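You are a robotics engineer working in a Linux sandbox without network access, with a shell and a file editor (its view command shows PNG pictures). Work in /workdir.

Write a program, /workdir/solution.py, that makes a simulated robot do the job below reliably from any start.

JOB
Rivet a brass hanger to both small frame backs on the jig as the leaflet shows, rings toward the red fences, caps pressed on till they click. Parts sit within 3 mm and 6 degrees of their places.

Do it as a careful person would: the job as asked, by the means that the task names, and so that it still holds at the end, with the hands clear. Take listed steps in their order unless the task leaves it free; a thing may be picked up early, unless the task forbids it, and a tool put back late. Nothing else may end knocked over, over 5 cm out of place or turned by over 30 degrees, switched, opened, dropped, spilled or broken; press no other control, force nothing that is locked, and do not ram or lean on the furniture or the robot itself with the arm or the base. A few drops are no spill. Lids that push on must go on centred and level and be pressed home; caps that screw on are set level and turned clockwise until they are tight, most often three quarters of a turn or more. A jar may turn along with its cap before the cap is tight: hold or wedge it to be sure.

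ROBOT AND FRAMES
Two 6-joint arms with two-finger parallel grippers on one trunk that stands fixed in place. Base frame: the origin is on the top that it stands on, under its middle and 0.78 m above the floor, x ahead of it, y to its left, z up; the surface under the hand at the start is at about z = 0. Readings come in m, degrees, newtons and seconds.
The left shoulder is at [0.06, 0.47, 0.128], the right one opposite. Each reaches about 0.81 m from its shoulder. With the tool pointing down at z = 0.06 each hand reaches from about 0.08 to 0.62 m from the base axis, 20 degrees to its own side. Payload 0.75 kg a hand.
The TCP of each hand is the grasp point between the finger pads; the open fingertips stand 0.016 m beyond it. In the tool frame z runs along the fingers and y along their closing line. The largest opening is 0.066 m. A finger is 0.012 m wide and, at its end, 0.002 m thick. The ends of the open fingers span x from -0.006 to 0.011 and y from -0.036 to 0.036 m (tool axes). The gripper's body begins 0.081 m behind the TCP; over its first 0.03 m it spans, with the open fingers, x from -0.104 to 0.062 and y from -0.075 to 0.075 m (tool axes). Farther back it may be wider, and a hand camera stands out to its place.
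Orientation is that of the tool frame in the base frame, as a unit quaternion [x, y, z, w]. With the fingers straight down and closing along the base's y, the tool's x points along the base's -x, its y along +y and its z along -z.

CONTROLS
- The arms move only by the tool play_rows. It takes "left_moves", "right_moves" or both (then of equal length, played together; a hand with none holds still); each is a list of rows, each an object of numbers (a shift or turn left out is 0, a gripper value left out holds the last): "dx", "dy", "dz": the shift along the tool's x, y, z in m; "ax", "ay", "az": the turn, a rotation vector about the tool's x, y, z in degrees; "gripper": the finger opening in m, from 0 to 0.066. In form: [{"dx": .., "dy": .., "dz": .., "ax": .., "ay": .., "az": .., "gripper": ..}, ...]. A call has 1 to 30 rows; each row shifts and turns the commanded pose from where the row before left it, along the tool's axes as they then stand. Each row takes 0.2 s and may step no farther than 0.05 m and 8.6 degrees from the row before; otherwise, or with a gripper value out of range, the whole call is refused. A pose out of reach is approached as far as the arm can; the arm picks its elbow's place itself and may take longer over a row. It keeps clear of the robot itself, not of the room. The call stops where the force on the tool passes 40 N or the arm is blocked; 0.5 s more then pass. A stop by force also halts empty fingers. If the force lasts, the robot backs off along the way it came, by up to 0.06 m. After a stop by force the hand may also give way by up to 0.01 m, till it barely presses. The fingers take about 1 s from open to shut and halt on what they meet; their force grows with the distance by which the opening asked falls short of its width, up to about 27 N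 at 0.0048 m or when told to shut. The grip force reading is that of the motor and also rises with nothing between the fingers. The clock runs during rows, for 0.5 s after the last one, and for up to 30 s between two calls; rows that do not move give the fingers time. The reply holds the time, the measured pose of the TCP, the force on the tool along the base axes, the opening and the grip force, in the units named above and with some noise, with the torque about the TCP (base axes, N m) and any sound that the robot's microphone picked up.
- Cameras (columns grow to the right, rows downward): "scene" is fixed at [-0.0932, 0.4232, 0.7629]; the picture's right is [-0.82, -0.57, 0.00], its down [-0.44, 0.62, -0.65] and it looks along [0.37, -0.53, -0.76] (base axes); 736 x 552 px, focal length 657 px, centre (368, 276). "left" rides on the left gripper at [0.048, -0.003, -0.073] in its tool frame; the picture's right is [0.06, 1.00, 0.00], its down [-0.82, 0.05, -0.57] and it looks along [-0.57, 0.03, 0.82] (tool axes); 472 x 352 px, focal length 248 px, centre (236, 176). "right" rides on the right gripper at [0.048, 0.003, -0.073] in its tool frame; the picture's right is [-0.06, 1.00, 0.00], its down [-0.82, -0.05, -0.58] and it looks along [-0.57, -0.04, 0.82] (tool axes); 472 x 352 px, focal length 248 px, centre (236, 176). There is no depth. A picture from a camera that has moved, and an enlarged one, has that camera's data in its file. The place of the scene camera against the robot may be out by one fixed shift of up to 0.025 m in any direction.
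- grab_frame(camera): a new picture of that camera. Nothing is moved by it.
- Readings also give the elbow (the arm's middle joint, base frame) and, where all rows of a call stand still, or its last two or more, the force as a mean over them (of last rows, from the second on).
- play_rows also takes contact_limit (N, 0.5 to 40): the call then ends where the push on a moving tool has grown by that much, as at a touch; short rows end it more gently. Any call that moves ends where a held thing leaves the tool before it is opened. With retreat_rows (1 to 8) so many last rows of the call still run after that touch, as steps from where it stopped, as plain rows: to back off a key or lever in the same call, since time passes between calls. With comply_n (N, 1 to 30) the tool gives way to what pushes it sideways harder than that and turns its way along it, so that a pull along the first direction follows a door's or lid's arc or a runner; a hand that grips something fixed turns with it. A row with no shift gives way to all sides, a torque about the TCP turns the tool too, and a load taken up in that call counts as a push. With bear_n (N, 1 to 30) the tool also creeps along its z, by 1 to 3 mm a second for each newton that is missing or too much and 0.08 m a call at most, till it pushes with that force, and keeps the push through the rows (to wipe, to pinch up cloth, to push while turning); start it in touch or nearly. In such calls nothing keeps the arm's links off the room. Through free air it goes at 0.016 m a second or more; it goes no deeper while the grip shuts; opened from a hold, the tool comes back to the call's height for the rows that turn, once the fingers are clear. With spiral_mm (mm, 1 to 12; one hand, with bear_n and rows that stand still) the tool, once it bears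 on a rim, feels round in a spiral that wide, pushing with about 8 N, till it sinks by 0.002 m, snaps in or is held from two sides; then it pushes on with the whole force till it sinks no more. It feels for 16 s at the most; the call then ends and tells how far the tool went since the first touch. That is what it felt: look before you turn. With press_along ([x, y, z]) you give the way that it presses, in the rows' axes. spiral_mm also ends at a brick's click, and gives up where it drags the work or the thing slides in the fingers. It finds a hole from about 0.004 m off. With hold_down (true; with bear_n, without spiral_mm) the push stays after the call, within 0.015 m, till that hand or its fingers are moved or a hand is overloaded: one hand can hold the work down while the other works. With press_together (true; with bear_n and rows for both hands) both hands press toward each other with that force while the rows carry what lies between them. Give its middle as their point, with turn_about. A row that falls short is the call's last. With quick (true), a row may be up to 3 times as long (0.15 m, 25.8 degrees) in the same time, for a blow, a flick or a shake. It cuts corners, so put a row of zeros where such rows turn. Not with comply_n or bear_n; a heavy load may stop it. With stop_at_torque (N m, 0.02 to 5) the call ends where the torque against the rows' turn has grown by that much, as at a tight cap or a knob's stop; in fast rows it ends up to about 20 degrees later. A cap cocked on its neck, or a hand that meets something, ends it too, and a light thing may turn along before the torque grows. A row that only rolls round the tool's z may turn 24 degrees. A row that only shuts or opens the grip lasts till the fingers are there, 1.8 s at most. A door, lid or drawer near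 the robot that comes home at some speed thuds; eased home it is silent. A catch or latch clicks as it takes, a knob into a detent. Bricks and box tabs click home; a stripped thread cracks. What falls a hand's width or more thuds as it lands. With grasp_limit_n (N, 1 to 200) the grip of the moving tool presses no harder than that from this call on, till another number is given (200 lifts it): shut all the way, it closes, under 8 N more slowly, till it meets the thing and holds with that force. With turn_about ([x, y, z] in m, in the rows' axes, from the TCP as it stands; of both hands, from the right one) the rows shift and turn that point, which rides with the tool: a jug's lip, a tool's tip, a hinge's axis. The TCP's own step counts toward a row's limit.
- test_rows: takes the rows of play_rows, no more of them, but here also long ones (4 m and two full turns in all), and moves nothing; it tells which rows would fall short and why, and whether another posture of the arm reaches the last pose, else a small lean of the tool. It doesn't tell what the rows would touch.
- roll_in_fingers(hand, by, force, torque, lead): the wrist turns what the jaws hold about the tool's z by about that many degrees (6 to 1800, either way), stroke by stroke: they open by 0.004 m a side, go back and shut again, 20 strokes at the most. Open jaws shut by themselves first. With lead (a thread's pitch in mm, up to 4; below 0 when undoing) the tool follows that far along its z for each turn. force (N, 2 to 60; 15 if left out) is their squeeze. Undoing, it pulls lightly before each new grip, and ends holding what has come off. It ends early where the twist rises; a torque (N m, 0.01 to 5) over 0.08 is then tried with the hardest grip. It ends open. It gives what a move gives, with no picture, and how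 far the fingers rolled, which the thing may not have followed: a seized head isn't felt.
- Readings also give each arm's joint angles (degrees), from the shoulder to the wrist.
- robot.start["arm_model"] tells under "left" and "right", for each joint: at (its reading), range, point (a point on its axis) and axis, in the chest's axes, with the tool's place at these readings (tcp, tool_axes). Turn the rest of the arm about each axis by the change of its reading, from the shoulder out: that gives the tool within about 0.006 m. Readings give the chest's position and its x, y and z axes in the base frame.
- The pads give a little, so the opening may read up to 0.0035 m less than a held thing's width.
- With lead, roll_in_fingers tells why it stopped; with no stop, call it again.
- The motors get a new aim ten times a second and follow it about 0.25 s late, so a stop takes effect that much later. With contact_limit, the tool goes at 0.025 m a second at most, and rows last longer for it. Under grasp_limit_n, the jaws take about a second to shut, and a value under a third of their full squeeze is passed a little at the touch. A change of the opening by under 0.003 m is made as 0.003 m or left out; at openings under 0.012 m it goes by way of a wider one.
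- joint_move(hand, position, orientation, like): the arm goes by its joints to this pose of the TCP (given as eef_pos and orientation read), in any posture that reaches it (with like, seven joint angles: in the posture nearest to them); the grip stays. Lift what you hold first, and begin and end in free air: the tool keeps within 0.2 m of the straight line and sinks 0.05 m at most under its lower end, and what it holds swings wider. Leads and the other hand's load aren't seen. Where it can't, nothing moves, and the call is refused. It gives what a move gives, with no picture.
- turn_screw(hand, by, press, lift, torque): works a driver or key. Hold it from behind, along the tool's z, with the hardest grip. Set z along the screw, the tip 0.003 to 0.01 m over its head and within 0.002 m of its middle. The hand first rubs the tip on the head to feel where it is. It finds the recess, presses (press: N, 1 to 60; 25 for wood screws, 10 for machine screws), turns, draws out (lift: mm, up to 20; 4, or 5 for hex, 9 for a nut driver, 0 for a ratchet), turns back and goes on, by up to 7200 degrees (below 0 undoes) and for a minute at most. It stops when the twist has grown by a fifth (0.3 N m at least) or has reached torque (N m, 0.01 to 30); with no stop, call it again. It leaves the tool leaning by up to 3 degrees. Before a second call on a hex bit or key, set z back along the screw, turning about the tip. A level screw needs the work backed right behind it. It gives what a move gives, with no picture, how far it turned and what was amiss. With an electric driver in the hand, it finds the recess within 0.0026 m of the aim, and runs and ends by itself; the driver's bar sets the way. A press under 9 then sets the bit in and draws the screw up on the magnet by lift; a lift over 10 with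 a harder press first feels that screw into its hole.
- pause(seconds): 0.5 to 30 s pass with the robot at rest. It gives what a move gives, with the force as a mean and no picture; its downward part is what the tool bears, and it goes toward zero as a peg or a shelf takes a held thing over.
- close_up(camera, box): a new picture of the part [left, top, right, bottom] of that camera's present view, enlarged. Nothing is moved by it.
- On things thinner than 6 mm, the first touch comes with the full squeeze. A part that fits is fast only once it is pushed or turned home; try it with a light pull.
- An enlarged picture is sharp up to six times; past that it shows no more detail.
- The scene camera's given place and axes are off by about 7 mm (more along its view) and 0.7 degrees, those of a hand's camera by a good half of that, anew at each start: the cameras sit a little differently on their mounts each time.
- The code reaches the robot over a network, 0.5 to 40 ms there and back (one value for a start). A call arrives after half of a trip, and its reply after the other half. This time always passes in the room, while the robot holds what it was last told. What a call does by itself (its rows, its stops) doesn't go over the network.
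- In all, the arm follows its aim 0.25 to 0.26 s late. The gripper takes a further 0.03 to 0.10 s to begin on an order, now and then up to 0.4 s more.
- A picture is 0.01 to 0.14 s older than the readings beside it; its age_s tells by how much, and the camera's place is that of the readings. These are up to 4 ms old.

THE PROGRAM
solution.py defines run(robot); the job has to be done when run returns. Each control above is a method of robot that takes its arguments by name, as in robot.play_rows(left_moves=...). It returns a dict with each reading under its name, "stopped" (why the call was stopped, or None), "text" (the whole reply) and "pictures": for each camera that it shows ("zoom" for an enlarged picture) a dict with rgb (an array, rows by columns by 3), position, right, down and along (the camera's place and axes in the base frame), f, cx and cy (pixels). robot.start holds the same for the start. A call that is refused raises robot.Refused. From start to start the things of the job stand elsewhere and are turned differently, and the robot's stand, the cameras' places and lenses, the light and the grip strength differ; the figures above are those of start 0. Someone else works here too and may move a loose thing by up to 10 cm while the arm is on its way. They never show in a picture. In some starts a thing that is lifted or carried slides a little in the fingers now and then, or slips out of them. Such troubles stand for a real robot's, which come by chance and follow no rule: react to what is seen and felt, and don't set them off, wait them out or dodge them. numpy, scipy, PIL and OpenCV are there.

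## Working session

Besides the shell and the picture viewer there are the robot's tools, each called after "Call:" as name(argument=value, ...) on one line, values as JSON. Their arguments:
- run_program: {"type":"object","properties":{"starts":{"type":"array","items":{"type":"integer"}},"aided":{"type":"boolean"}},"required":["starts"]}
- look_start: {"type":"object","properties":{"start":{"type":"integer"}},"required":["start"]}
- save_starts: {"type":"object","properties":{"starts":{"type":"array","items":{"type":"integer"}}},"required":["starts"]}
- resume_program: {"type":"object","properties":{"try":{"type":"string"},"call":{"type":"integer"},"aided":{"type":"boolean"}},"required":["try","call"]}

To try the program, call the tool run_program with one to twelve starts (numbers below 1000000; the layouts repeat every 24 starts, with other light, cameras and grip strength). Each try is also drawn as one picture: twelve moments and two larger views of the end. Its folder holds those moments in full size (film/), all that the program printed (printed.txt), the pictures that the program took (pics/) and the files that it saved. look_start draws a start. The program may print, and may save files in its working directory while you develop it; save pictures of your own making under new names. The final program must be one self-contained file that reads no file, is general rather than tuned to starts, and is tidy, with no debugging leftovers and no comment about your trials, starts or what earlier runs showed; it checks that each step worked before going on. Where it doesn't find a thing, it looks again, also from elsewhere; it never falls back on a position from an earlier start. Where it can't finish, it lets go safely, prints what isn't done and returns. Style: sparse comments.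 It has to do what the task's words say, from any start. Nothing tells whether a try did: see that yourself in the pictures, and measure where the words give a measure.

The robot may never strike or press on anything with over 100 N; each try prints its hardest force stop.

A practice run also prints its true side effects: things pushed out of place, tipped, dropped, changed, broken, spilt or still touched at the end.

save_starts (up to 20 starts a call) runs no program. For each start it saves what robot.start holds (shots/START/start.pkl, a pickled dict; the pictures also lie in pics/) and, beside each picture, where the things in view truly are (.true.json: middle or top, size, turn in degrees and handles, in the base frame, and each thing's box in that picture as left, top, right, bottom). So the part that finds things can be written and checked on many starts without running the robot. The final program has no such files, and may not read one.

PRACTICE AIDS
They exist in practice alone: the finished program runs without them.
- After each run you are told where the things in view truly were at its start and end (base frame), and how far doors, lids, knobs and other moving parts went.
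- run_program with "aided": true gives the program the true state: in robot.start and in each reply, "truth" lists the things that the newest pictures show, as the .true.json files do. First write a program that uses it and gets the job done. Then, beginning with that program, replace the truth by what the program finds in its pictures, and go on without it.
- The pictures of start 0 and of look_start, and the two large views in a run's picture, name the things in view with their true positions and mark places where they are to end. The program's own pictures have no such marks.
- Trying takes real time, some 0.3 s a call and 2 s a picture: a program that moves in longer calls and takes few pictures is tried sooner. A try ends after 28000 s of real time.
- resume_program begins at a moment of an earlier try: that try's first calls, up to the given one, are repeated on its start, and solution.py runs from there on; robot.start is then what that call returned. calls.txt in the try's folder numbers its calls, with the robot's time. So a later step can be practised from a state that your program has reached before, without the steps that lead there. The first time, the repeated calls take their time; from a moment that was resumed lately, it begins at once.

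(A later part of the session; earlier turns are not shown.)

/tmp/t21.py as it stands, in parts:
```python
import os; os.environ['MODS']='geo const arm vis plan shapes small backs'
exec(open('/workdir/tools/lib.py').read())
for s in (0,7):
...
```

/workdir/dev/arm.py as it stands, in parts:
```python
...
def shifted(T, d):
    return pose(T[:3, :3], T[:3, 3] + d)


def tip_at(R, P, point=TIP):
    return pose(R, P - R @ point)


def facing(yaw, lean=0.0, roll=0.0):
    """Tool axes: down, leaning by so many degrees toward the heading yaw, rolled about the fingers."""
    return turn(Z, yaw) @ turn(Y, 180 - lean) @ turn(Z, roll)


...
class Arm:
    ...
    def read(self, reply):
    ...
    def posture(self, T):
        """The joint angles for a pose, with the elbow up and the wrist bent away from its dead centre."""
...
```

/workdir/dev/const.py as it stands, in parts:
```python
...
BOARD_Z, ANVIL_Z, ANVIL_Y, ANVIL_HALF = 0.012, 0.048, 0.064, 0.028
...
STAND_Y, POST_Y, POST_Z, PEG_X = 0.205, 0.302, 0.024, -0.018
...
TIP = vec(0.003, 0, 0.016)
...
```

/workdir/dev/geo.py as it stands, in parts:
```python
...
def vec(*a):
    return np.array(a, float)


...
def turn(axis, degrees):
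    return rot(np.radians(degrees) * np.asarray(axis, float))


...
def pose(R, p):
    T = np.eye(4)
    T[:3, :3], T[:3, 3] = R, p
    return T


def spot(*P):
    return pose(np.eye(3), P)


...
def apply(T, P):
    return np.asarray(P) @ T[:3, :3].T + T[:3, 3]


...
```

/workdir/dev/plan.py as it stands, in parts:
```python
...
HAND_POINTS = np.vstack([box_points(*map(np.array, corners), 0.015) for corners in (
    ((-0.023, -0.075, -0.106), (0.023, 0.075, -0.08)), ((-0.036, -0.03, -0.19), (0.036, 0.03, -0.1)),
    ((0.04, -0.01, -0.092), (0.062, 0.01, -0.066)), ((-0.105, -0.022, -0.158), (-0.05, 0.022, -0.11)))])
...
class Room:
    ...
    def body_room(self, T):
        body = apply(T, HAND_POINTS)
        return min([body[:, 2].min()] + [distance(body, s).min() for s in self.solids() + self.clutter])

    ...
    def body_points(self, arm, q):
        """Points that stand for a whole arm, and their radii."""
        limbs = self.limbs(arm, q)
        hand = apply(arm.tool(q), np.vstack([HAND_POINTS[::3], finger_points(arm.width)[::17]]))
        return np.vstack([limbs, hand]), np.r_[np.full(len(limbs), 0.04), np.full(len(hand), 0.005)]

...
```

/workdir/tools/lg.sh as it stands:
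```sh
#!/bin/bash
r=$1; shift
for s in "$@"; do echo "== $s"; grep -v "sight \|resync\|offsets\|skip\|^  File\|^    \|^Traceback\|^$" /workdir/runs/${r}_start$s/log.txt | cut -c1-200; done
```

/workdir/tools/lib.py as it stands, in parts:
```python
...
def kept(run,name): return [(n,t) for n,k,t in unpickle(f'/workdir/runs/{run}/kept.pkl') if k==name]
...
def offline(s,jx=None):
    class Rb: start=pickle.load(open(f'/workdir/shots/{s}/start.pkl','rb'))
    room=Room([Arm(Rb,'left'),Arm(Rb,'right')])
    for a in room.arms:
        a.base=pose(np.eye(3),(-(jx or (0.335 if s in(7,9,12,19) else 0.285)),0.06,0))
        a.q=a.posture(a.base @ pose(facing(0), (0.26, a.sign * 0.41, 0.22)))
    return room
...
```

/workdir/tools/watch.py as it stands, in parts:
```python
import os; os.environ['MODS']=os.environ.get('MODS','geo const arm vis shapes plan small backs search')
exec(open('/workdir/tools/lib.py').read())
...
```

```bash
cd /workdir; for s in 0 3 7 11 17; do echo == $s; grep "in hand\|pick \|\] down\|TROUBLE\|REPLY" runs/022_start$s/log.txt | sed -e 's/  */ /g' | cut -c1-130; done | head -260
```

```text
== 0
[76] pick right rivet 110 -1 35 True seen 0.33 [-0.17 0.69 0.05]
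[81] in hand 0.22 0.0153 [-0.02 -1.89 -0.02] free 0.25 [-0.09 -0.32 1.26] [ 0. -0. 2.] rivet z5 t110 d2 z5
[83] in hand 0.23 0.0153 [ 0.03 -1.16 0.01] free 0.33 [-0.06 -1.67 1.15] [ 2. -0. 2.] rivet z5 t110 d2 z29
[97] pick right rivet 110 27 45 False seen 0.38 [ 0.03 -0.44 0. ]
[101] in hand 0.33 0.005 [0.3 0.6 0.34] free 0.52 [ 0.31 -0.62 0.55] [-1. 3. 1.] rivet z56 t110 d0 z56
[103] in hand 0.35 0.005 [ 0.03 -0.64 0.06] free 0.45 [ 0.02 -0.11 0.35] [-1. 3. 1.] rivet z79 t110 d0 z79
[117] pick right rivet 0 60 0 False seen 0.52 [ 0.05 0.37 -0. ]
[122] in hand 0.51 0.005 [-0.33 0.15 0.01] free 0.51 [-0.03 -0.09 0.36] [ 1. -0. 0.] rivet z55 t0 d1 z55
[124] in hand 0.6 0.005 [ 0.12 -0.02 -0.04] free 0.64 [-0.24 -0.35 1.03] [ 1. -0. -0.] rivet z55 t0 d0 z78
[128] in hand 0.64 0.005 [ 0.03 0.01 -0.03] free 0.64 [-0.32 -0.53 1.57] [ 1. -0. -0.] rivet z74 t0 d0 z74
[135] in hand 0.28 0.005 [ 0.44 -0.28 -0.01] free 0.39 [-1.34 -0.96 2.45] [-1. 2. -0.] rivet z53 t1 d1 z53
[135] down [ 0.71 0.04 -2.31] 0.5 [-4.3 -6.34 0.84]
[164] pick left rivet 110 -178 45 False seen 0.43 [ 0.04 0.2 -0. ]
[169] in hand 0.29 0.005 [0.62 0.14 0.63] free 0.44 [ 0.44 -0.08 -0.23] [ 1. -3. -1.] rivet z5 t110 d0 z5
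[171] in hand 0.3 0.005 [ 1.74 -3.88 1.85] free 0.56 [-1.48 -1.16 3.75] [ 0. -5. -0.] rivet z28 t110 d6 z28
[187] pick left rivet 0 -75 0 False seen 0.52 [-0.07 -0.22 0.01]
[192] in hand 0.24 0.005 [-0.1 -0.15 -0. ] free 0.19 [ 0.12 -1.01 -1.76] [-4. -0. -0.] rivet z55 t0 d0 z55
[194] in hand 0.33 0.005 [-0.04 -0.51 -0. ] free 0.41 [ 0.5 -0.52 -0.56] [-6. -3. 0.] rivet z78 t0 d0 z78
[198] in hand 0.34 0.005 [ 0.05 0.03 -0. ] free 0.43 [ 0.48 -0.27 0.15] [-7. -7. 0.] rivet z71 t0 d1 z71
[203] in hand 0.3 0.005 [0.34 0.2 0. ] free 0.32 [-0.18 0.01 0.69] [-1. -2. -0.] rivet z53 t1 d0 z53
[203] down [-0.16 -0.02 -2.06] 0.4 [-6.17 10.99 -0.93]
[240] down [ 0. -0.23 -1.9 ] stub 0.9 [-0.01 -0.16 0. ] hole 0.9 [ 0.12 -0.06 -1.91]
[310] TROUBLE the end of the frame back is out of reach ['set_back', 'take_back']
[345] TROUBLE the end of the frame back is out of reach ['set_back', 'take_back']
[380] TROUBLE the end of the frame back is out of reach ['set_back', 'take_back']
[415] TROUBLE the end of the frame back is out of reach ['set_back', 'take_back']
[450] TROUBLE the end of the frame back is out of reach ['set_back', 'take_back']
[487] TROUBLE the end of the frame back is out of reach ['set_back', 'take_back']
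[501] pick left hanger 0 0 0 False seen 0.66 [ 0.16 -0.05 -0.02]
[505] in hand 0.5 0.0173 [-0.21 -0.25 -0.09] free 0.52 [-0.36 -0.04 0.91] [-0. 1. 0.] hanger z27 t0 d1 z26
[507] in hand 0.63 0.0172 [ 0. 0.11 -0.1 ] free 0.66 [-0.29 -0.06 0.67] [0. 0. 0.] hanger z27 t0 d1 z55
[511] in hand 0.53 0.0172 [ 0.03 0.02 -0.02] free 0.53 [-0.07 -0.05 0.09] [-2. -0. -0.] hanger z74 t1 d1 z73
[517] in hand 0.53 0.0172 [-0.06 -0.07 -0.08] free 0.55 [-0.3 -0.06 0.69] [1. 0. 0.] hanger z59 t1 d1 z58
[517] down [ 0.24 -0.64 -4.8 ] 0.1 [-6.36 11.76 0.04]
[533] pick left cap 0 -90 0 False seen 0.54 [0.2 0.17 0.03]
[537] in hand 0.6 0.0126 [-0.11 -0.19 -0.07] free 0.69 [-0.04 0.44 1.14] [-0. -0. 0.] cap z17 t0 d0 z17
[539] in hand 0.72 0.0126 [ 0.07 0.05 -0.04] free 0.77 [-0.04 0.27 0.82] [-0. -0. 0.] cap z42 t0 d0 z42
[543] in hand 0.59 0.0126 [-0.01 -0. -0.06] free 0.63 [-0.15 0.23 0.71] [-0. -1. 0.] cap z80 t1 d0 z80
[548] in hand 0.62 0.0126 [ 0.01 0.01 -0.06] free 0.66 [-0.15 0.17 0.66] [-0. -1. -0.] cap z59 t2 d1 z59
[548] down [ 0.57 -0.24 -6.38] 0.1 [-6.06 11.77 -1.16]
[565] REPLY None snap
== 3
[74] pick right rivet 0 -15 25 False seen 0.75 [-0.26 -0.17 0.02]
[78] in hand 0.48 0.005 [0.11 0.11 0.05] free 0.48 [0.03 0.15 0.22] [ 1. -0. 0.] rivet z7 t0 d0 z7
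[80] in hand 0.58 0.005 [-0.01 -0.01 -0. ] free 0.59 [ 0.02 0.11 -0.04] [ 0. -0. 0.] rivet z32 t0 d0 z32
[84] in hand 0.56 0.005 [ 0. -0.01 0.01] free 0.56 [ 0. -0. -0.1] [-0. 0. 0.] rivet z70 t1 d0 z70
[94] in hand 0.44 0.005 [ 0.01 -0.01 -0.01] free 0.45 [-0.03 0.01 0.34] [ 0. 0. -0.] rivet z55 t1 d0 z55
[94] down [-0.06 0.96 -0.71] 0.0 [-5.76 -8.7 1.54]
[114] pick left rivet 0 -60 0 False seen 0.7 [-0.09 -0.04 0.02]
[119] in hand 0.41 0.005 [-0.43 0.07 -0.01] free 0.41 [-0.79 1.02 1.32] [ 1. 1. -0.] rivet z19 t0 d1 z19
[121] in hand 0.42 0.005 [ 0.1 0.02 -0.02] free 0.45 [-0.47 0.56 1.75] [-1. 0. -0.] rivet z41 t0 d1 z41
[126] in hand 0.49 0.005 [-0.09 -0.06 -0.02] free 0.49 [-0.16 0.33 0.7 ] [-1. -0. 0.] rivet z68 t1 d1 z68
[132] in hand 0.21 0.005 [ 0.33 -1.07 0.01] free 0.26 [0.48 1.46 0.26] [-2. 0. 0.] rivet z54 t1 d1 z53
[132] down [ 0.36 -0.6 -1.92] 0.0 [ 6.45 -13.37 0.2 ]
[174] down [-0.08 -1.32 -3.13] stub 0.91 [ 0.22 -1.01 0. ] hole 0.69 [ 0.26 -1.24 -3.12]
[244] TROUBLE the end of the frame back is out of reach ['set_back', 'take_back']
[296] down [ 0.07 0.84 -2.38] stub 0.88 [0.67 0.06 0. ] hole 0.66 [ 0.5 0.59 -2.37]
[313] pick left hanger 0 0 0 False seen 0.68 [-0.06 0.04 -0.03]
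[317] in hand 0.56 0.017 [0.19 0.03 0.05] free 0.57 [-0.18 -0.03 0.53] [-1. 1. 0.] hanger z27 t0 d1 z26
[319] in hand 0.65 0.017 [ 0.01 0.01 -0.03] free 0.65 [-0.08 -0.02 0.17] [-1. 0. 0.] hanger z50 t0 d0 z49
[323] in hand 0.57 0.017 [ 0.05 0.04 -0. ] free 0.57 [ 0.05 -0.03 -0.16] [-1. -0. -0.] hanger z80 t0 d1 z79
[330] in hand 0.51 0.017 [-0.08 -0.11 -0.03] free 0.52 [-0.06 -0. 0.12] [1. 0. 0.] hanger z58 t1 d1 z57
[330] down [ 1.06 0.35 -5.86] 0.1 [-6.48 11.93 -1.97]
[343] pick right hanger 0 0 0 False seen 0.74 [-0.21 -0.14 -0.02]
[350] in hand 0.55 0.0174 [-0.44 0.04 0.04] free 0.56 [ 0.53 -0.02 -1.38] [ 0. -1. -0.] hanger z27 t0 d1 z26
[352] in hand 0.65 0.0174 [ 0.03 0.02 -0. ] free 0.66 [ 0.46 0.01 -1.21] [ 1. -1. -0.] hanger z27 t0 d1 z52
[356] in hand 0.62 0.0174 [ 0.14 -0.02 -0.05] free 0.63 [-0.14 0.01 0.41] [ 1. -0. 0.] hanger z79 t0 d1 z78
[361] in hand 0.54 0.0174 [-0.17 -0.08 -0.05] free 0.56 [-0.18 -0.01 0.27] [ 1. -0. 0.] hanger z59 t1 d1 z58
[361] down [ 1.07 0.29 -4.8 ] 0.2 [-4. -5.46 0.17]
[377] pick right cap 0 45 0 False seen 0.56 [ 0.37 -0.18 0.02]
[383] in hand 0.76 0.013 [-0.49 0.08 -0.05] free 0.77 [-0.2 -0.2 0.73] [ 0. -0. -0.] cap z17 t0 d1 z17
[385] in hand 0.74 0.013 [ 0.01 0.01 -0.05] free 0.75 [-0.17 -0.16 0.61] [ 0. -1. 0.] cap z39 t0 d0 z39
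[389] in hand 0.66 0.013 [ 0.02 0.03 -0.05] free 0.68 [-0.08 -0.14 0.44] [ 0. -0. -0.] cap z83 t0 d1 z83
[397] in hand 0.72 0.013 [ 0.05 -0.04 -0.06] free 0.73 [-0.15 -0.21 0.66] [ 0. -0. -0.] cap z59 t2 d0 z59
[397] down [ 0.26 0.61 -6.61] 0.1 [-4.56 -6.25 -0.23]
[416] REPLY None snap
[433] pick left cap 90 -12 20 False seen 0.5 [-0.3 -0.05 0. ]
[439] in hand 0.48 0.0127 [-0.6 0.19 0.2 ] free 0.66 [-0.7 0.18 0.26] [1. 3. 1.] cap z0 t87 d0 z0
[441] in hand 0.49 0.0127 [ 0.12 -0.06 -0.09] free 0.70 [-0.42 0.17 0.12] [0. 3. 1.] cap z21 t87 d1 z21
[454] pick left cap 0 -60 0 False seen 0.48 [-0.05 -0.04 0.01]
[462] in hand 0.58 0.013 [-0.49 0.1 -0.07] free 0.57 [-0.09 0.22 0.54] [-0. -0. -0.] cap z53 t0 d1 z53
[464] in hand 0.63 0.013 [ 0.05 0.03 -0.06] free 0.64 [-0.01 0.01 -0.03] [-0. -1. -1.] cap z77 t0 d0 z77
[468] in hand 0.65 0.013 [ 0.1 -0.02 -0.01] free 0.64 [ 0.04 -0.02 0. ] [-0. -0. -0.] cap z80 t1 d0 z80
[475] in hand 0.68 0.013 [ 0.02 -0.02 -0.02] free 0.68 [0.01 0.03 0.16] [-0. -0. -1.] rivet z53 t1 d0 z59
[475] down [ 0.46 0.32 -6.18] 0.0 [-4.93 10.17 -1.29]
[495] REPLY None snap
== 7
[113] pick right rivet 0 30 0 False seen 0.72 [ 0.16 -0.13 -0. ]
[117] in hand 0.25 0.0046 [-0.6 -0.12 -0. ] free 0.26 [ 0.93 0.28 -1.65] [ 0. -3. -0.] rivet z19 t0 d0 z19
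[119] in hand 0.35 0.0046 [-0.51 0.01 -0.01] free 0.37 [-0.95 -0.24 1.53] [-1. 4. -0.] rivet z40 t1 d0 z40
[123] in hand 0.25 0.0049 [0.52 0.08 0.01] free 0.32 [0.13 0.06 1.4 ] [ 4. -3. -0.] rivet z73 t1 d0 z73
[128] in hand 0.33 0.0049 [1.98 0.37 0.02] free 0.35 [-0.8 -0.41 2.54] [ 3. -1. -0.] rivet z55 t1 d2 z55
[128] down [ 0.52 0.04 -0.25] 2.0 [-5.75 -6.38 3.12]
[192] pick left rivet 0 -75 0 False seen 0.73 [-0.67 -0.19 0.02]
[197] in hand 0.48 0.0049 [ 0.02 -0.15 -0.02] free 0.50 [-0.09 0.13 0.25] [ 0. 1. -0.] rivet z19 t1 d0 z19
[199] in hand 0.48 0.0049 [-0.02 0.09 -0.05] free 0.53 [-0.23 0.52 1.23] [-0. 0. 0.] rivet z19 t1 d0 z41
[204] in hand 0.54 0.0049 [ 0.06 -0. -0.05] free 0.58 [ 0.05 -0.39 0.93] [ 0. -0. -0.] rivet z76 t1 d1 z76
[211] in hand 0.42 0.0049 [-0.08 -0.01 -0.03] free 0.45 [-0.04 -0.38 0.67] [-0. -0. 0.] rivet z53 t0 d1 z53
[211] down [ 0.16 -0.11 -2.27] 0.1 [-7.92 12.19 -0.82]
[251] down [-0.66 -0.34 -2.55] stub 0.9 [-0.32 -0.09 0. ] hole 0.75 [-0.26 -0.31 -2.55]
[326] down [-0.06 0.7 -0.83] stub 0.9 [ 0.05 -0.04 0.01] hole 0.79 [-0.13 0.84 -0.84]
[343] pick left hanger 0 0 0 False seen 0.66 [ 0.2 0.16 -0.09]
[349] in hand 0.52 0.0171 [-0.79 0.05 -0.01] free 0.51 [-0.09 -0.01 0.14] [-0. 0. -0.] hanger z27 t0 d1 z26
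[351] in hand 0.68 0.0171 [0.1 0.07 0.03] free 0.61 [-0.08 -0.14 -0.03] [-5. 1. 1.] hanger z27 t0 d1 z50
[355] in hand 0.6 0.0171 [ 0.15 -0.07 -0.03] free 0.59 [-0.11 -0.01 0.43] [-1. 0. -1.] hanger z78 t1 d1 z76
[360] in hand 0.42 0.0171 [-0.29 -0.09 0.02] free 0.43 [0. 0.02 0.08] [ 0. 0. -1.] hanger z58 t2 d0 z56
[360] down [-0.65 -0.73 -6.19] 0.3 [ 10.98 -14.78 0.66]
[374] pick right hanger 0 0 0 False seen 0.68 [-0.11 -0.17 0.12]
[379] in hand 0.56 0.0171 [-0.84 -0.07 -0.04] free 0.56 [-0.12 0.02 0.39] [ 0. -0. -0.] hanger z27 t0 d2 z26
[381] in hand 0.59 0.0171 [-0.05 0.06 -0.1 ] free 0.63 [-0.13 0.02 -0.18] [-2. -1. 0.] hanger z27 t0 d1 z52
[385] in hand 0.63 0.0171 [ 0.03 0.15 -0.04] free 0.66 [-0.1 0.03 0. ] [ 2. -1. 1.] hanger z79 t0 d1 z78
[391] in hand 0.55 0.0171 [ 0.04 -0.11 -0.07] free 0.57 [-0.2 0.01 0.22] [1. 0. 0.] hanger z58 t2 d1 z57
[391] down [ 0.6 -0.97 -5.2 ] 0.1 [-4.17 -4.61 -0.06]
[407] pick right cap 0 90 0 False seen 0.63 [-0.1 -0.43 -0. ]
[414] in hand 0.7 0.0133 [-0.14 0.03 -0.08] free 0.77 [-0.03 -0.32 0.77] [ 1. -0. 0.] cap z17 t0 d1 z17
[416] in hand 0.72 0.0133 [ 0.01 0.06 -0.09] free 0.78 [ 0.02 -0.33 0.78] [ 1. -0. 0.] cap z17 t0 d1 z41
[420] in hand 0.68 0.0133 [ 0.05 -0.05 -0.08] free 0.70 [-0.14 -0.1 0.4 ] [ 0. -0. -0.] cap z83 t0 d0 z84
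[427] in hand 0.75 0.0133 [ 0.08 0. -0.09] free 0.78 [-0.22 -0.14 0.71] [ 0. -0. 0.] rivet z53 t1 d1 z59
[427] down [ 0.25 0.05 -6.48] 0.1 [-4.47 -5.33 0.64]
[444] REPLY None snap
[462] pick left cap 0 0 12 False seen 0.53 [0.6 0.49 0.04]
[467] in hand 0.36 0.0133 [ 0.24 -0.03 -0.07] free 0.37 [ 0.36 0. -0.3 ] [-0. -1. -0.] cap z5 t0 d0 z5
[469] in hand 0.78 0.0133 [-0.1 0.02 0.06] free 0.78 [ 0.17 -0.01 -0.17] [-0. -0. -0.] cap z5 t0 d1 z25
[473] in hand 0.6 0.0133 [ 0.02 0. -0. ] free 0.61 [-0.03 -0.06 0.03] [-1. 0. -0.] cap z86 t0 d0 z86
[479] in hand 0.61 0.0133 [ 0.01 -0.01 -0.03] free 0.62 [-0.04 0.02 0.19] [-1. -0. 0.] cap z59 t2 d0 z59
[479] down [ 0.46 -0.79 -6.18] 0.0 [-7.06 10.31 -0.79]
[497] REPLY None snap
== 11
[76] pick right rivet 0 180 35 False seen 0.67 [ 0.31 -0.34 0.04]
[81] in hand 0.43 0.005 [0.14 0.2 0.06] free 0.44 [-0.15 -0.07 0.97] [-0. -0. -0.] rivet z19 t0 d0 z19
[83] in hand 0.49 0.005 [0.02 0. 0.01] free 0.49 [-0.03 0.02 0.34] [ 0. -0. -0.] rivet z44 t0 d0 z44
[88] in hand 0.61 0.005 [ 0.01 -0. -0.03] free 0.61 [-0.06 0.1 0.74] [-0. 0. 0.] rivet z71 t1 d1 z71
[93] in hand 0.56 0.005 [ 0.01 -0. -0.04] free 0.57 [-0.07 0.27 1.48] [-0. 0. -0.] rivet z53 t1 d0 z53
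[93] down [ 0.49 -0.16 -2.43] 0.0 [ 5.98 11.49 -0.65]
[121] pick left rivet 110 -100 25 False seen 0.51 [-0.82 -0.55 0.04]
[126] in hand 0.5 0.013 [-0.07 -0.14 -0.06] free 0.52 [-0.06 0.05 0.64] [ 0. -0. -0.] rivet z5 t109 d1 z5
[128] in hand 0.64 0.013 [ 0.04 0.06 -0.02] free 0.64 [-0.07 0.02 0.35] [ 0. -0. -0.] rivet z5 t109 d1 z30
[142] pick left rivet 110 166 45 False seen 0.4 [ 1.08 -0.07 0.04]
[146] in hand 0.31 0.005 [ 1.3 -0.27 1.36] free 0.42 [ 0.12 -1.78 -1.85] [0. 1. 0.] rivet z56 t110 d1 z56
[148] in hand 0.3 0.005 [0.04 0.06 0.05] free 0.50 [ 0.15 -0.04 0.44] [-1. -3. 1.] rivet z81 t110 d1 z81
[161] pick left rivet 0 -75 25 False seen 0.44 [ 0.06 -0.41 -0.05]
[167] in hand 0.37 0.005 [-2.23 -0.16 1. ] free 0.40 [-0.18 0.68 0.73] [-1. -0. 0.] rivet z56 t0 d1 z55
[169] in hand 0.44 0.005 [ 0.29 0.02 -0.2 ] free 0.52 [-0.32 1.14 1.25] [-1. -0. 0.] rivet z56 t0 d0 z73
[173] in hand 0.56 0.005 [-0.19 0.06 0.03] free 0.61 [-0.46 0.69 0.84] [-2. -1. 0.] rivet z75 t1 d2 z75
[179] in hand 0.46 0.005 [-0.03 -0.02 0.01] free 0.47 [-0.19 0.27 0.45] [-1. -1. 0.] rivet z53 t0 d2 z53
[179] down [-0.37 0.1 -2.63] 0.0 [-3.59 5.25 0.68]
[218] down [-0.54 -1.38 -1.2 ] stub 0.87 [-0.02 -0.66 0. ] hole 0.85 [-0.28 -1.19 -1.2 ]
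[293] down [-0.63 0.84 -1.75] stub 0.88 [-0.15 0.23 0. ] hole 0.79 [-0.32 0.68 -1.75]
[311] pick left hanger 0 0 0 False seen 0.73 [ 0.16 -0.14 -0.03]
[316] in hand 0.58 0.0173 [-0.07 -0.13 0.02] free 0.59 [-0.19 -0.04 0.41] [-1. 0. 0.] hanger z27 t0 d1 z26
[318] in hand 0.69 0.0173 [-0.04 -0.04 -0.03] free 0.69 [-0.07 -0.01 0.13] [-1. -0. -0.] hanger z27 t0 d0 z51
[322] in hand 0.61 0.0173 [ 0.04 0.01 -0.02] free 0.61 [-0. -0.03 -0.03] [-1. -0. -0.] hanger z78 t0 d1 z76
[329] in hand 0.59 0.0173 [-0.1 -0.08 0.01] free 0.62 [-0.18 -0.01 0.2 ] [ 1. -0. 1.] hanger z59 t1 d1 z58
[329] down [ 0.16 -0.19 -4.44] 0.1 [-6.1 10.32 0.09]
[342] pick right hanger 0 0 0 False seen 0.73 [ 0.52 -0.26 0.12]
[348] in hand 0.6 0.0173 [-0.16 0.08 -0.04] free 0.61 [-0.14 0.03 0.33] [ 0. 0. -0.] hanger z27 t0 d1 z26
[350] in hand 0.66 0.0173 [ 0.01 0.12 -0.13] free 0.75 [-0.16 0.06 0.17] [ 1. -1. 0.] hanger z27 t0 d0 z52
[354] in hand 0.64 0.0173 [-0.01 0.01 -0.1 ] free 0.69 [-0.45 -0.02 0.79] [ 0. 1. -0.] hanger z79 t1 d1 z78
[361] in hand 0.52 0.0173 [ 0.11 -0.14 -0.03] free 0.53 [-0.08 0.03 0.36] [ 1. 0. -0.] hanger z58 t1 d1 z56
[361] down [ 0.55 0.26 -6.14] 0.2 [-4.52 -6.6 -0.36]
[377] pick right cap 0 30 0 False seen 0.59 [ 0.31 -0.22 0.02]
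[381] in hand 0.65 0.0132 [-0.2 0.14 -0.04] free 0.65 [-0.3 -0.19 1.13] [-0. -0. -0.] cap z17 t0 d0 z17
[383] in hand 0.64 0.0132 [-0.04 -0.02 -0.06] free 0.66 [-0.28 -0.15 0.93] [ 0. -0. -0.] cap z17 t0 d0 z42
[387] in hand 0.6 0.0132 [ 0.03 0.02 -0.07] free 0.67 [-0.12 -0.33 0.95] [ 0. -1. -0.] cap z83 t1 d0 z83
[394] in hand 0.68 0.0132 [ 0.05 -0.02 -0.05] free 0.72 [-0.18 -0.27 1.04] [ 0. -0. 0.] cap z59 t2 d0 z59
[394] down [ 0.56 0.56 -6.52] 0.1 [-4.06 -6.36 -0.74]
[410] REPLY None snap
[428] pick left cap 180 180 12 False seen 0.82 [-0.98 0.28 -0.02]
[432] in hand 0.71 0.0127 [-0.01 -0.11 -0.05] free 0.86 [1.26 0.06 1.24] [ 0. -1. 0.] cap z-2 t180 d0 z-2
[434] in hand 0.73 0.0127 [ 0.16 -0.01 -0.06] free 0.84 [1.04 0.05 1.16] [ 0. -2. 0.] cap z23 t180 d0 z23
[450] pick left cap 90 168 45 False seen 0.4 [ 1.81 -0.47 -0.04]
[454] in hand 0.35 0.0127 [0.3 3.53 0.32] free 0.41 [-0.04 0.39 1.05] [-0. -1. 0.] cap z55 t90 d3 z55
[456] in hand 0.42 0.0127 [-0.04 -0.2 -0.03] free 0.44 [0.1 0.24 0.39] [-0. -1. 2.] cap z55 t90 d4 z82
[470] pick left cap 180 -45 45 False seen 0.67 [ 0.69 -0.92 0.13]
[476] in hand 0.57 0.0129 [-0.08 -0.11 -0.07] free 0.73 [-2.53 2.32 0.88] [0. 0. 0.] cap z56 t180 d1 z56
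[478] in hand 0.64 0.0129 [ 0.33 -0.04 -0.54] free 0.78 [-1.74 1.65 0.59] [0. 0. 0.] cap z56 t180 d0 z79
[494] pick left cap 90 -18 45 False seen 0.56 [-0.07 0.25 0.02]
[498] in hand 0.73 0.0127 [ 0.05 -0.11 -0.02] free 0.79 [ 0.21 -0.15 0.95] [-0. -0. 0.] cap z55 t90 d1 z55
[500] in hand 0.79 0.0127 [ 0.03 -0. -0.03] free 0.81 [ 0.14 -0.26 0.77] [-0. -0. 0.] cap z79 t90 d0 z79
[516] pick right cap 0 60 0 False seen 0.56 [0.33 0.69 0.01]
[521] in hand 0.71 0.0133 [-0.12 0.14 -0.01] free 0.71 [-0.11 -0.12 0.73] [ 1. -0. -0.] cap z56 t0 d0 z56
[523] in hand 0.69 0.0133 [-0.06 0. -0.03] free 0.71 [-0.08 -0.11 0.46] [ 1. -0. 0.] cap z82 t0 d0 z81
[527] in hand 0.71 0.0133 [ 0.05 -0. -0.02] free 0.72 [-0.04 -0.02 0.21] [ 1. -0. 0.] cap z85 t0 d1 z84
[535] in hand 0.74 0.0133 [ 0.05 -0.01 -0.01] free 0.74 [-0.04 -0.04 0.28] [ 0. -0. -0.] cap z59 t2 d1 z59
[535] down [-0.33 0.09 -6.34] 0.0 [ -5.17 -10.79 -1.07]
[551] REPLY None snap
== 17
[76] pick right rivet 0 45 0 False seen 0.71 [-0. 0.27 0.03]
[82] in hand 0.62 0.0051 [-0.1 0.2 0. ] free 0.63 [-0.12 0.03 0.09] [1. 0. 0.] rivet z19 t0 d1 z19
[84] in hand 0.71 0.0051 [0.1 0.02 0.01] free 0.70 [-0.12 0.01 0.34] [0. 0. 0.] rivet z45 t0 d1 z45
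[88] in hand 0.62 0.0051 [-0.06 -0.01 -0.04] free 0.65 [-0.38 -0.52 1.45] [ 1. -0. -0.] rivet z71 t1 d1 z71
[95] in hand 0.36 0.0051 [ 0.2 0.29 -0.02] free 0.51 [ 0.18 -0.16 0.38] [0. 0. 0.] rivet z53 t1 d1 z53
[95] down [-0.31 0.77 -2.07] 0.4 [-4.94 -7.15 2.74]
[156] pick right rivet 110 159 10 False seen 0.41 [-0.39 -0.5 0.03]
[164] in hand 0.4 0.0048 [-0.36 0.12 -0.1 ] free 0.34 [ 0.17 -0.08 -1.15] [2. 4. 0.] rivet z5 t110 d1 z5
[166] in hand 0.58 0.0048 [-0.02 0.01 -0.03] free 0.60 [0.03 0.01 0.18] [-0. -0. 1.] rivet z5 t110 d1 z27
[183] pick left rivet 0 -60 0 False seen 0.67 [ 0.41 -2.74 -0.01]
[187] in hand 0.51 0.0048 [0.02 0.16 0.03] free 0.53 [ 0.08 -0.14 -0.26] [-0. -0. -0.] rivet z58 t0 d0 z58
[189] in hand 0.63 0.0048 [ 0.04 0. -0.01] free 0.63 [-0.09 0.13 0.48] [-0. -0. 0.] rivet z79 t0 d0 z80
[193] in hand 0.53 0.0048 [ 0.01 -0.03 0.02] free 0.54 [ 0.01 -0.15 -0.3 ] [-0. 0. 0.] rivet z67 t1 d1 z67
[200] in hand 0.54 0.0048 [-0.14 0.04 -0. ] free 0.57 [-0.59 0.14 0.08] [0. 2. 0.] rivet z53 t1 d1 z53
[200] down [ 0.43 0.15 -2.15] 0.1 [-5.35 9.97 0.97]
[242] down [-0.64 -0.36 -3.12] stub 0.91 [-0.42 -0.22 0. ] hole 0.66 [-0.48 -0.54 -3.13]
[319] down [-0.34 -0.59 -1.54] stub 0.89 [-0.26 -0.35 0. ] hole 0.79 [-0.4 -0.38 -1.54]
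[337] pick left hanger 0 0 0 False seen 0.68 [-0.2 0.19 -0.04]
[343] in hand 0.55 0.0171 [-0.38 0.23 0.04] free 0.56 [-0.18 -0.04 0.44] [-0. 1. 1.] hanger z27 t0 d0 z26
[345] in hand 0.69 0.0171 [0.03 0.09 0.01] free 0.70 [ 0.01 -0.01 -0.09] [-0. 0. 0.] hanger z27 t0 d0 z51
[349] in hand 0.62 0.0171 [ 0.21 -0.03 0. ] free 0.60 [ 0.35 0.02 -0.45] [-2. -0. 0.] hanger z80 t0 d1 z79
[355] in hand 0.54 0.0171 [-0.23 -0.05 -0.01] free 0.56 [-0.02 0.02 -0.16] [ 1. -0. 1.] hanger z58 t1 d1 z57
[355] down [ 1.17 -0.89 -5.18] 0.2 [-5.77 10.54 0.31]
[368] pick right hanger 0 -1 0 False seen 0.71 [ 0.27 -0.14 0.12]
[374] in hand 0.5 0.0171 [-0.88 0.36 -0.06] free 0.56 [-0.32 -0.17 0.28] [ 0. -0. 1.] hanger z27 t0 d2 z26
[376] in hand 0.65 0.0171 [ 0.12 0.02 -0.01] free 0.68 [ 0.2 -0.01 -0.49] [ 1. -1. 0.] hanger z54 t0 d1 z53
[380] in hand 0.6 0.0171 [-0.13 -0.01 -0.08] free 0.65 [-0.01 -0.06 -1.33] [-2. -2. 2.] hanger z78 t1 d1 z77
[388] in hand 0.53 0.0171 [ 0.11 -0.18 -0.01] free 0.53 [-0.16 0.01 0.31] [1. 0. 0.] hanger z58 t2 d1 z57
[388] down [-0.07 0.47 -6.04] 0.2 [-4.6 -5.82 -0.77]
[404] pick right cap 0 30 0 False seen 0.01 [ 5.75 -4.37 0. ]
[404] TROUBLE the cap is no longer where it was ['set_cap', 'fetch', 'pick']
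[423] pick right cap 0 180 0 False seen 0.49 [-0.14 -0.66 0.02]
[430] in hand 0.52 0.0126 [ 0.08 0.26 -0.11] free 0.51 [ 0.38 -0.01 0.75] [-0. 1. 1.] cap z17 t0 d1 z17
[432] in hand 0.66 0.0126 [ 0.15 -0. -0.09] free 0.65 [0.28 0. 0.72] [-0. 0. 0.] cap z44 t0 d1 z44
[437] in hand 0.7 0.0126 [ 0.02 0.02 -0.09] free 0.71 [-0.1 -0.18 0.49] [ 0. -0. 1.] cap z81 t0 d1 z81
[449] in hand 0.72 0.0126 [ 0.06 -0.03 -0.1 ] free 0.72 [-0.11 -0.18 0.52] [ 0. -0. 1.] cap z59 t2 d0 z59
[449] down [ 0.71 0.05 -6.67] 0.1 [-4.43 -5.43 0.19]
[467] REPLY None snap
[484] pick left cap 0 -90 0 False seen 0.55 [-0.2 0.28 0.04]
[488] in hand 0.6 0.0129 [-0.34 0.27 -0.04] free 0.63 [-0.03 0.21 0.57] [-1. 1. 0.] cap z17 t0 d1 z17
[490] in hand 0.7 0.0129 [ 0.04 0.02 -0.02] free 0.71 [-0.03 0.14 0.47] [-1. 0. 0.] cap z40 t1 d1 z40
[494] in hand 0.64 0.0129 [ 0.01 0. -0.02] free 0.65 [-0.11 0.11 0.61] [-1. 0. 0.] cap z84 t0 d1 z84
[504] in hand 0.61 0.0129 [-0.04 0. -0.04] free 0.64 [-0.1 0.13 0.54] [-1. -0. 0.] cap z59 t2 d1 z59
[504] down [ 0.44 0.14 -6.66] 0.1 [-5.54 10.41 -0.62]
[523] REPLY None snap
```

```bash
cd /workdir; export OMP_NUM_THREADS=1; tools/lg.sh 022 0 | awk -F'[][]' '$2>=240 && $2<=350'; tools/lg.sh 022 3 | awk -F'[][]' '$2>=174 && $2<=300'; grep -h "\] in \[" runs/02[0-2]*/log.txt; python3 - <<'E'
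import os; os.environ['MODS']='geo const arm vis shapes plan small backs search'
exec(open('/workdir/tools/lib.py').read())
for n,t in kept('022_start0','can'):
    if 280<n<311: print(n,t[:260].replace('\n',' '))
E
cat /tmp/t21.py
```

```text
[240] down [ 0.   -0.23 -1.9 ] stub 0.9 [-0.01 -0.16  0.  ] hole 0.9 [ 0.12 -0.06 -1.91]
[250] inspect back 0.69 [-1.3  -1.99 -0.26] [1.   0.46 0.57] 0.87 [39.31 63.38 60.5 ]
[250] ----- set_back -1
[257] back 0.8 [0.01 0.78] [   0.22 -204.74   47.99] -179.8
[261] turned 59 [1.85 3.48 5.26] [2.19 4.84 4.71]
[267] back 0.73 [0.01 0.59] [   6.95 -209.58   48.  ] -123.2
[272] turned 61 [ 4.9  -0.02  6.56] [5.24 4.83 6.09]
[279] back 0.73 [0.03 0.79] [  -2.06 -210.1    48.03] -58.2
[284] turned 56 [2.41 1.59 5.33] [-4.27 -2.57 10.74]
[290] back 0.78 [0.77 0.01] [  -0.28 -203.88   47.96] 0.7
[296] tip 0.51 [ 40.16 -63.78  60.5 ]
[310] TROUBLE the end of the frame back is out of reach ['set_back', 'take_back']
[314] inspect back 0.14 [ 0.42  8.87 -1.53] [0.13 0.13 0.02] 0.54 [ 40.47 -64.07  60.5 ]
[318] inspect back 0.19 [-0.95 -1.52  0.99] [ 0.49 -0.56  0.14] 0.61 [ 40.45 -63.79  60.5 ]
[318] ----- set_back -1
[325] back 0.8 [0.79 0.01] [  -0.03 -203.49   48.  ] 0.8
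[331] tip 0.47 [ 40.3  -63.76  60.5 ]
[345] TROUBLE the end of the frame back is out of reach ['set_back', 'take_back']
[349] inspect back 0.14 [-0.57  8.73 -1.88] [ 0.76 -0.63  0.48] 0.55 [ 40.21 -63.76  60.5 ]
[174] down [-0.08 -1.32 -3.13] stub 0.91 [ 0.22 -1.01  0.  ] hole 0.69 [ 0.26 -1.24 -3.12]
[184] inspect back 0.69 [-0.96 -2.24 -0.03] [0.93 0.79 0.3 ] 0.9 [39.43 63.59 60.5 ]
[184] ----- set_back -1
[191] back 0.86 [0.01 0.88] [   0.46 -205.09   47.98] -180.0
[195] turned 59 [1.97 3.4  5.29] [2.58 4.61 2.85]
[201] back 0.75 [-0.   0.9] [   6.78 -210.09   47.99] -123.6
[206] turned 61 [ 5.07 -1.67  6.3 ] [2.19 0.47 5.04]
[213] back 0.8 [0.01 0.88] [  -1.98 -211.08   48.02] -59.7
[218] turned 58 [3.59 1.04 5.22] [-4.15 -3.51 12.96]
[224] back 0.86 [0.81 0.  ] [   1.69 -204.42   47.97] 0.7
[230] tip 0.48 [ 39.27 -63.71  60.5 ]
[244] TROUBLE the end of the frame back is out of reach ['set_back', 'take_back']
[248] inspect back 0.15 [ 0.18  9.42 -2.04] [ 0.27 -0.06  0.16] 0.52 [ 39.15 -63.64  60.5 ]
[252] inspect back 0.19 [-1.19 -4.44  2.6 ] [-0.32 -0.04  0.11] 0.64 [ 39.52 -64.29  60.5 ]
[252] ----- set_back -1
[259] back 0.87 [0.81 0.  ] [   1.68 -204.36   47.95] 0.8
[265] tip 0.49 [ 39.37 -63.83  60.5 ]
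[277] in [-1.69  0.79  1.49] [0.67 0.46 0.21] [108.98  15.55 161.34 -83.33  82.41  87.71] [-70.  -0.  26.]
[283] held 0.74 0.92 [ 2.48  0.25 -0.4 ] [-1.25  8.4  -0.48] hole [ 42.64 -68.02  73.37]
[286] held 0.73 0.92 [ 0.02 -0.36 -0.21] [0.11 7.86 0.01] hole [ 39.35 -61.98  72.  ]
[293] poise 5 [0.1  0.57 0.07] elbow 133
[296] down [ 0.07  0.84 -2.38] stub 0.88 [0.67 0.06 0.  ] hole 0.66 [ 0.5   0.59 -2.37]
[192] in [-0.59 -0.11 -0.84] [ 0.53  0.2  -0.03] [ 101.69   18.08  151.05 -104.83   79.91  -98.11] [-70.  32.  26.]
[274] in [-0.82  0.29  0.84] [ 0.33  0.29 -0.02] [113.63  16.15 160.66 -83.08  81.1   87.21] [-70. -16.  26.]
[143] in [ 0.39  0.6  -0.62] [-0.06  0.27  0.1 ] [ 100.92   17.73  151.59 -102.38   79.96 -100.05] [-70.  32.  26.]
[217] in [-0.99  0.57  0.87] [0.48 0.07 0.28] [ 103.75   20.81  144.03  -71.77   90.49 -103.3 ] [-70.  -0.  26.]
[138] in [-2.02 -0.83  0.25] [-0.25 -0.1   0.01] [  85.37   18.04  152.62 -115.94   79.6   -97.46] [-70.  32.  26.]
[225] in [-0.63  0.18 -2.13] [0.02 0.42 0.02] [ 101.7    18.64  151.03 -104.93   80.14  -96.87] [-70.  32.  26.]
[200] in [-0.71  0.11 -0.76] [0.14 0.06 0.06] [ 100.6    19.49  148.24  -96.62   82.39 -102.56] [-70.  32.  26.]
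[278] in [-0.34 -0.26 -0.56] [-0.08  0.35 -0.01] [ 107.48   20.02  144.07  -76.35   87.11 -102.18] [-70.  16.  26.]
[224] in [-0.76 -1.15 -1.4 ] [0.3  0.2  0.09] [ 102.65   18.41  150.29 -103.71   79.31 -103.17] [-70.  32.  26.]
[303] in [0.75 1.26 1.8 ] [0.73 0.3  0.49] [ 103.57   19.81  143.56  -67.52   88.6  -102.78] [-70.  16.  26.]
[328] in [-1.44 -0.3   0.22] [0.4  0.63 0.19] [112.13  16.47 158.53 -81.03  83.63  84.84] [-70. -16.  26.]
[154] in [-0.29 -0.3  -0.77] [-0.32  0.3  -0.03] [ 102.43   18.34  151.03 -105.98   79.41 -101.83] [-70.  32.  26.]
[277] in [-1.69  0.79  1.49] [0.67 0.46 0.21] [108.98  15.55 161.34 -83.33  82.41  87.71] [-70.  -0.  26.]
[233] in [ 0.76  0.91 -0.37] [ 0.13 -0.02  0.24] [  84.67   18.04  152.66 -116.29   79.37  -97.67] [-70.  32.  26.]
[312] in [-0.06 -0.04  1.35] [0.69 0.44 0.  ] [  93.37   15.66  162.66 -102.82   82.33   85.66] [-70. -16.  26.]
286 every row is in reach
291 every row is in reach
293 every row is in reach
297 right hand would fall short: row 19, 20, 21, 22, 23, 24, 25, 26 (row 19: the arm would meet the robot's body; short by 0.027 m and 0.0 degrees; another posture of the arm reaches the last pose)
298 right hand would fall short: row 21, 22, 23, 24, 25, 26, 27, 28 (row 21: the arm would meet the robot's body; short by 0.028 m and 0.0 degrees; another posture of the arm reaches the last pose)
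299 right hand would fall short: row 23, 24, 25, 26, 27 (row 23: the arm would meet the robot's body; short by 0.026 m and 0.0 degrees; another posture of the arm reaches the last pose)
300 right hand would fall short: row 18, 20, 21, 22 (row 18: the arm would meet the robot's body; short by 0.027 m and 0.0 degrees; another posture of the arm reaches the last pose)
301 right hand would fall short: row 18, 19, 20, 21, 22 (row 18: the arm would meet the robot's body; short by 0.027 m and 0.0 degrees; another posture of the arm reaches the last pose)
302 right hand would fall short: row 18, 19, 20, 21, 22 (row 18: the arm would meet the robot's body; short by 0.027 m and 0.0 degrees; another posture of the arm reaches the last pose)
303 right hand would fall short: row 18, 19, 20, 21, 22 (row 18: the arm would meet the robot's body; short by 0.027 m and 0.0 degrees; another posture of the arm reaches the last pose)
304 right hand would fall short: row 19, 20, 21, 22, 23, 24, 25, 26 (row 19: the arm would meet the robot's body; short by 0.027 m and 0.0 degrees; no clear posture reaches the last pose from here; it does with the tool turned by [0.0, 15.0, 0.0] degrees about the
305 right hand would fall short: row 21, 22, 23, 24, 25, 26, 27, 28 (row 21: the arm would meet the robot's body; short by 0.029 m and 0.0 degrees; no clear posture reaches the last pose from here; it does with the tool turned by [0.0, 15.0, 0.0] degrees about the
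306 right hand would fall short: row 23, 24, 25, 26, 27, 28, 29, 30 (row 23: the arm would meet the robot's body; short by 0.027 m and 0.0 degrees; no clear posture reaches the last pose from here; it does with the tool turned by [0.0, 15.0, 0.0] degrees about the
307 right hand would fall short: row 17, 18, 19, 20, 21, 22, 23, 24 (row 17: the arm would meet the robot's body; short by 0.028 m and 0.0 degrees; no clear posture reaches the last pose from here; it does with the tool turned by [0.0, 15.0, 0.0] degrees about the
308 right hand would fall short: row 18, 19, 20, 21, 22, 23, 24, 25 (row 18: the arm would meet the robot's body; short by 0.027 m and 0.0 degrees; no clear posture reaches the last pose from here; it does with the tool turned by [0.0, 15.0, 0.0] degrees about the
309 right hand would fall short: row 18, 19, 20, 21, 22, 23, 24, 25 (row 18: the arm would meet the robot's body; short by 0.027 m and 0.0 degrees; no clear posture reaches the last pose from here; it does with the tool turned by [0.0, 15.0, 0.0] degrees about the
310 right hand would fall short: row 18, 19, 20, 21, 22, 23, 24, 25 (row 18: the arm would meet the robot's body; short by 0.027 m and 0.0 degrees; no clear posture reaches the last pose from here; it does with the tool turned by [0.0, 15.0, 0.0] degrees about the
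import os; os.environ['MODS']='geo const arm vis plan shapes small backs'
exec(open('/workdir/tools/lib.py').read())
for s in (0,7):
  room=offline(s)
  for arm in room.arms:
    T=spot(-0.003,arm.sign*STAND_Y,ANVIL_Z); y=arm.sign*ANVIL_Y
    rows=[]
    for across, yaw, roll in itertools.product((-0.032, -0.016, 0, 0.016, 0.032), range(-35, 36, 5), (-90, 90)):
        G = tip_at(facing(yaw, 83, roll), vec(-0.07, across, 0.026))
        lever = abs(np.cross(apply(G, TIP), G[:3, 2])[2])
        if lever>0.04: continue
        out=[]
        for place, back in itertools.product((spot(0, y, ANVIL_Z), T), (0.04, 0)):
            at = place @ shifted(G, -back * G[:3, 2]); q=arm.posture(at)
            if q is None: break
            P, radii = room.body_points(arm, q)
            limbs, hand = P[radii > 0.01], apply(at,HAND_POINTS)
            trunk = (np.linalg.norm(P[:, :2] - arm.base[:2, 3], axis=1) - radii - np.where(P[:, 2] < 0.08, 0.06, 0.03)).min()
            foot = np.linalg.norm(hand[:, :2] - limbs[0, :2], axis=1).min()
            own = (np.linalg.norm(hand[:, None] - limbs[:10], axis=2) - 0.035).min()
            out.append((trunk,foot,own,room.body_room(at),-np.degrees(q[2])/1e3))
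        else:
            o=np.min(out,0)*1e3
            rows.append((min(o[0],o[1]-115,o[2]),across,yaw,roll,round(lever*1e3),o.round()))
    print(s,arm.side)
    for r in sorted(rows,key=lambda r:-r[0])[:7]: print('  ',r[1:])
```

```bash
cd /workdir; export OMP_NUM_THREADS=1; cat > /tmp/t35.py <<'E'
import os; os.environ['MODS']='geo const arm vis shapes plan small backs'
exec(open('/workdir/tools/lib.py').read())
for s in (0,7):
 room=offline(s)
 for arm in room.arms:
  for hd in (0,6,12,18,24):
    T=pose(turn(Z,hd*arm.sign),(-0.003,arm.sign*STAND_Y,ANVIL_Z)); y=arm.sign*ANVIL_Y
    rows=[]
    for across, yaw, roll in itertools.product((-0.032, -0.016, 0, 0.016, 0.032), range(-35, 36, 5), (-90, 90)):
        G = tip_at(facing(yaw, 83, roll), vec(-0.07, across, 0.026))
        lever = abs(np.cross(apply(G, TIP), G[:3, 2])[2])
        if lever>0.03: continue
        out=[]
        for place, back in itertools.product((spot(0, y, ANVIL_Z), T), (0.04, 0)):
            at = place @ shifted(G, -back * G[:3, 2]); q=arm.posture(at)
            if q is None: break
            P, radii = room.body_points(arm, q)
            limbs, hand = P[radii > 0.01], apply(at,HAND_POINTS)
            trunk = (np.linalg.norm(P[:, :2] - arm.base[:2, 3], axis=1) - radii - np.where(P[:, 2] < 0.08, 0.06, 0.03)).min()
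            foot = np.linalg.norm(hand[:, :2] - limbs[0, :2], axis=1).min()
            own = (np.linalg.norm(hand[:, None] - limbs[:10], axis=2) - 0.035).min()
            out.append((trunk,foot,own,room.body_room(at),-np.degrees(q[2])/1e3))
        else:
            o=np.min(out,0)*1e3
            rows.append((min(o[0],o[1]-115,o[2],o[4]+170),across,yaw,roll,round(lever*1e3),o.round()))
    print(s,arm.side,hd)
    for r in sorted(rows,key=lambda r:-r[0])[:2]: print('  ',r[1:])
E
python3 /tmp/t35.py
```

```text
0 left 0
   (0.016, -25, -90, 15, array([  11.,  120.,   79.,   11., -150.]))
   (0.032, -20, -90, 6, array([  10.,  119.,   76.,   11., -148.]))
0 left 6
   (0.016, -30, -90, 21, array([  27.,  130.,   87.,    7., -147.]))
   (0.032, -25, -90, 1, array([  26.,  130.,   84.,   11., -146.]))
0 left 12
   (0.016, -30, -90, 21, array([  27.,  156.,  104.,    7., -140.]))
   (0.032, -30, -90, 7, array([  41.,  141.,   92.,    7., -143.]))
0 left 18
   (0.032, -30, -90, 7, array([  41.,  171.,  113.,    7., -137.]))
   (0.016, -35, -90, 27, array([  41.,  167.,  112.,    1., -138.]))
0 left 24
   (0.032, -30, -90, 7, array([  41.,  199.,  132.,    7., -130.]))
   (0.016, -35, -90, 27, array([  41.,  196.,  129.,    1., -131.]))
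0 right 0
   (0.016, 0, 90, 16, array([  10.,  113.,   70.,   11., -147.]))
   (0, 15, -90, 18, array([   3.,  112.,   77.,   11., -160.]))
0 right 6
   (0.016, 0, 90, 16, array([  10.,  135.,   89.,   11., -141.]))
   (0.016, 5, 90, 22, array([  30.,  123.,   78.,   11., -145.]))
0 right 12
   (0.016, 5, 90, 22, array([  30.,  145.,   96.,   11., -139.]))
   (0, 0, 90, 0, array([  26.,  140.,   93.,   11., -139.]))
0 right 18
   (0, 5, 90, 6, array([  46.,  149.,  100.,   11., -137.]))
   (0.016, 10, 90, 28, array([  46.,  154.,  103.,   11., -137.]))
0 right 24
   (-0.016, 0, 90, 16, array([  42.,  170.,  113.,   11., -130.]))
   (0, 5, 90, 6, array([  46.,  171.,  115.,   11., -131.]))
7 left 0
   (0, -25, -90, 29, array([  19.,  146.,  104.,   11., -149.]))
   (0.016, -25, -90, 15, array([  33.,  131.,   92.,   11., -152.]))
7 left 6
   (0.032, -20, -90, 6, array([  28.,  144.,   97.,   11., -144.]))
   (0.016, -25, -90, 15, array([  33.,  148.,  102.,   11., -146.]))
7 left 12
   (0.016, -25, -90, 15, array([  33.,  171.,  117.,   11., -139.]))
   (0.032, -25, -90, 1, array([  47.,  155.,  104.,   11., -142.]))
7 left 18
   (0.032, -25, -90, 1, array([  47.,  183.,  122.,   11., -134.]))
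   (0.016, -30, -90, 21, array([  52.,  181.,  124.,    7., -136.]))
7 left 24
   (0.032, -25, -90, 1, array([  47.,  212.,  139.,   11., -128.]))
   (0.016, -30, -90, 21, array([  52.,  209.,  139.,    7., -129.]))
7 right 0
   (0, -10, 90, 12, array([   9.,  129.,   82.,   11., -144.]))
   (-0.016, 5, -90, 10, array([   8.,  132.,   88.,   11., -157.]))
7 right 6
   (0.016, 0, 90, 16, array([  21.,  141.,   91.,   11., -143.]))
   (-0.016, -10, 90, 28, array([  21.,  136.,   89.,   11., -142.]))
7 right 12
   (-0.016, -5, 90, 22, array([  34.,  146.,   96.,   11., -139.]))
   (0, 0, 90, 0, array([  36.,  149.,   98.,   11., -140.]))
7 right 18
   (0.016, 5, 90, 22, array([  38.,  175.,  117.,   11., -134.]))
   (0, 0, 90, 0, array([  36.,  171.,  116.,   11., -134.]))
7 right 24
   (-0.016, 0, 90, 16, array([  50.,  176.,  119.,   11., -131.]))
   (0, 5, 90, 6, array([  53.,  181.,  122.,   11., -131.]))
```

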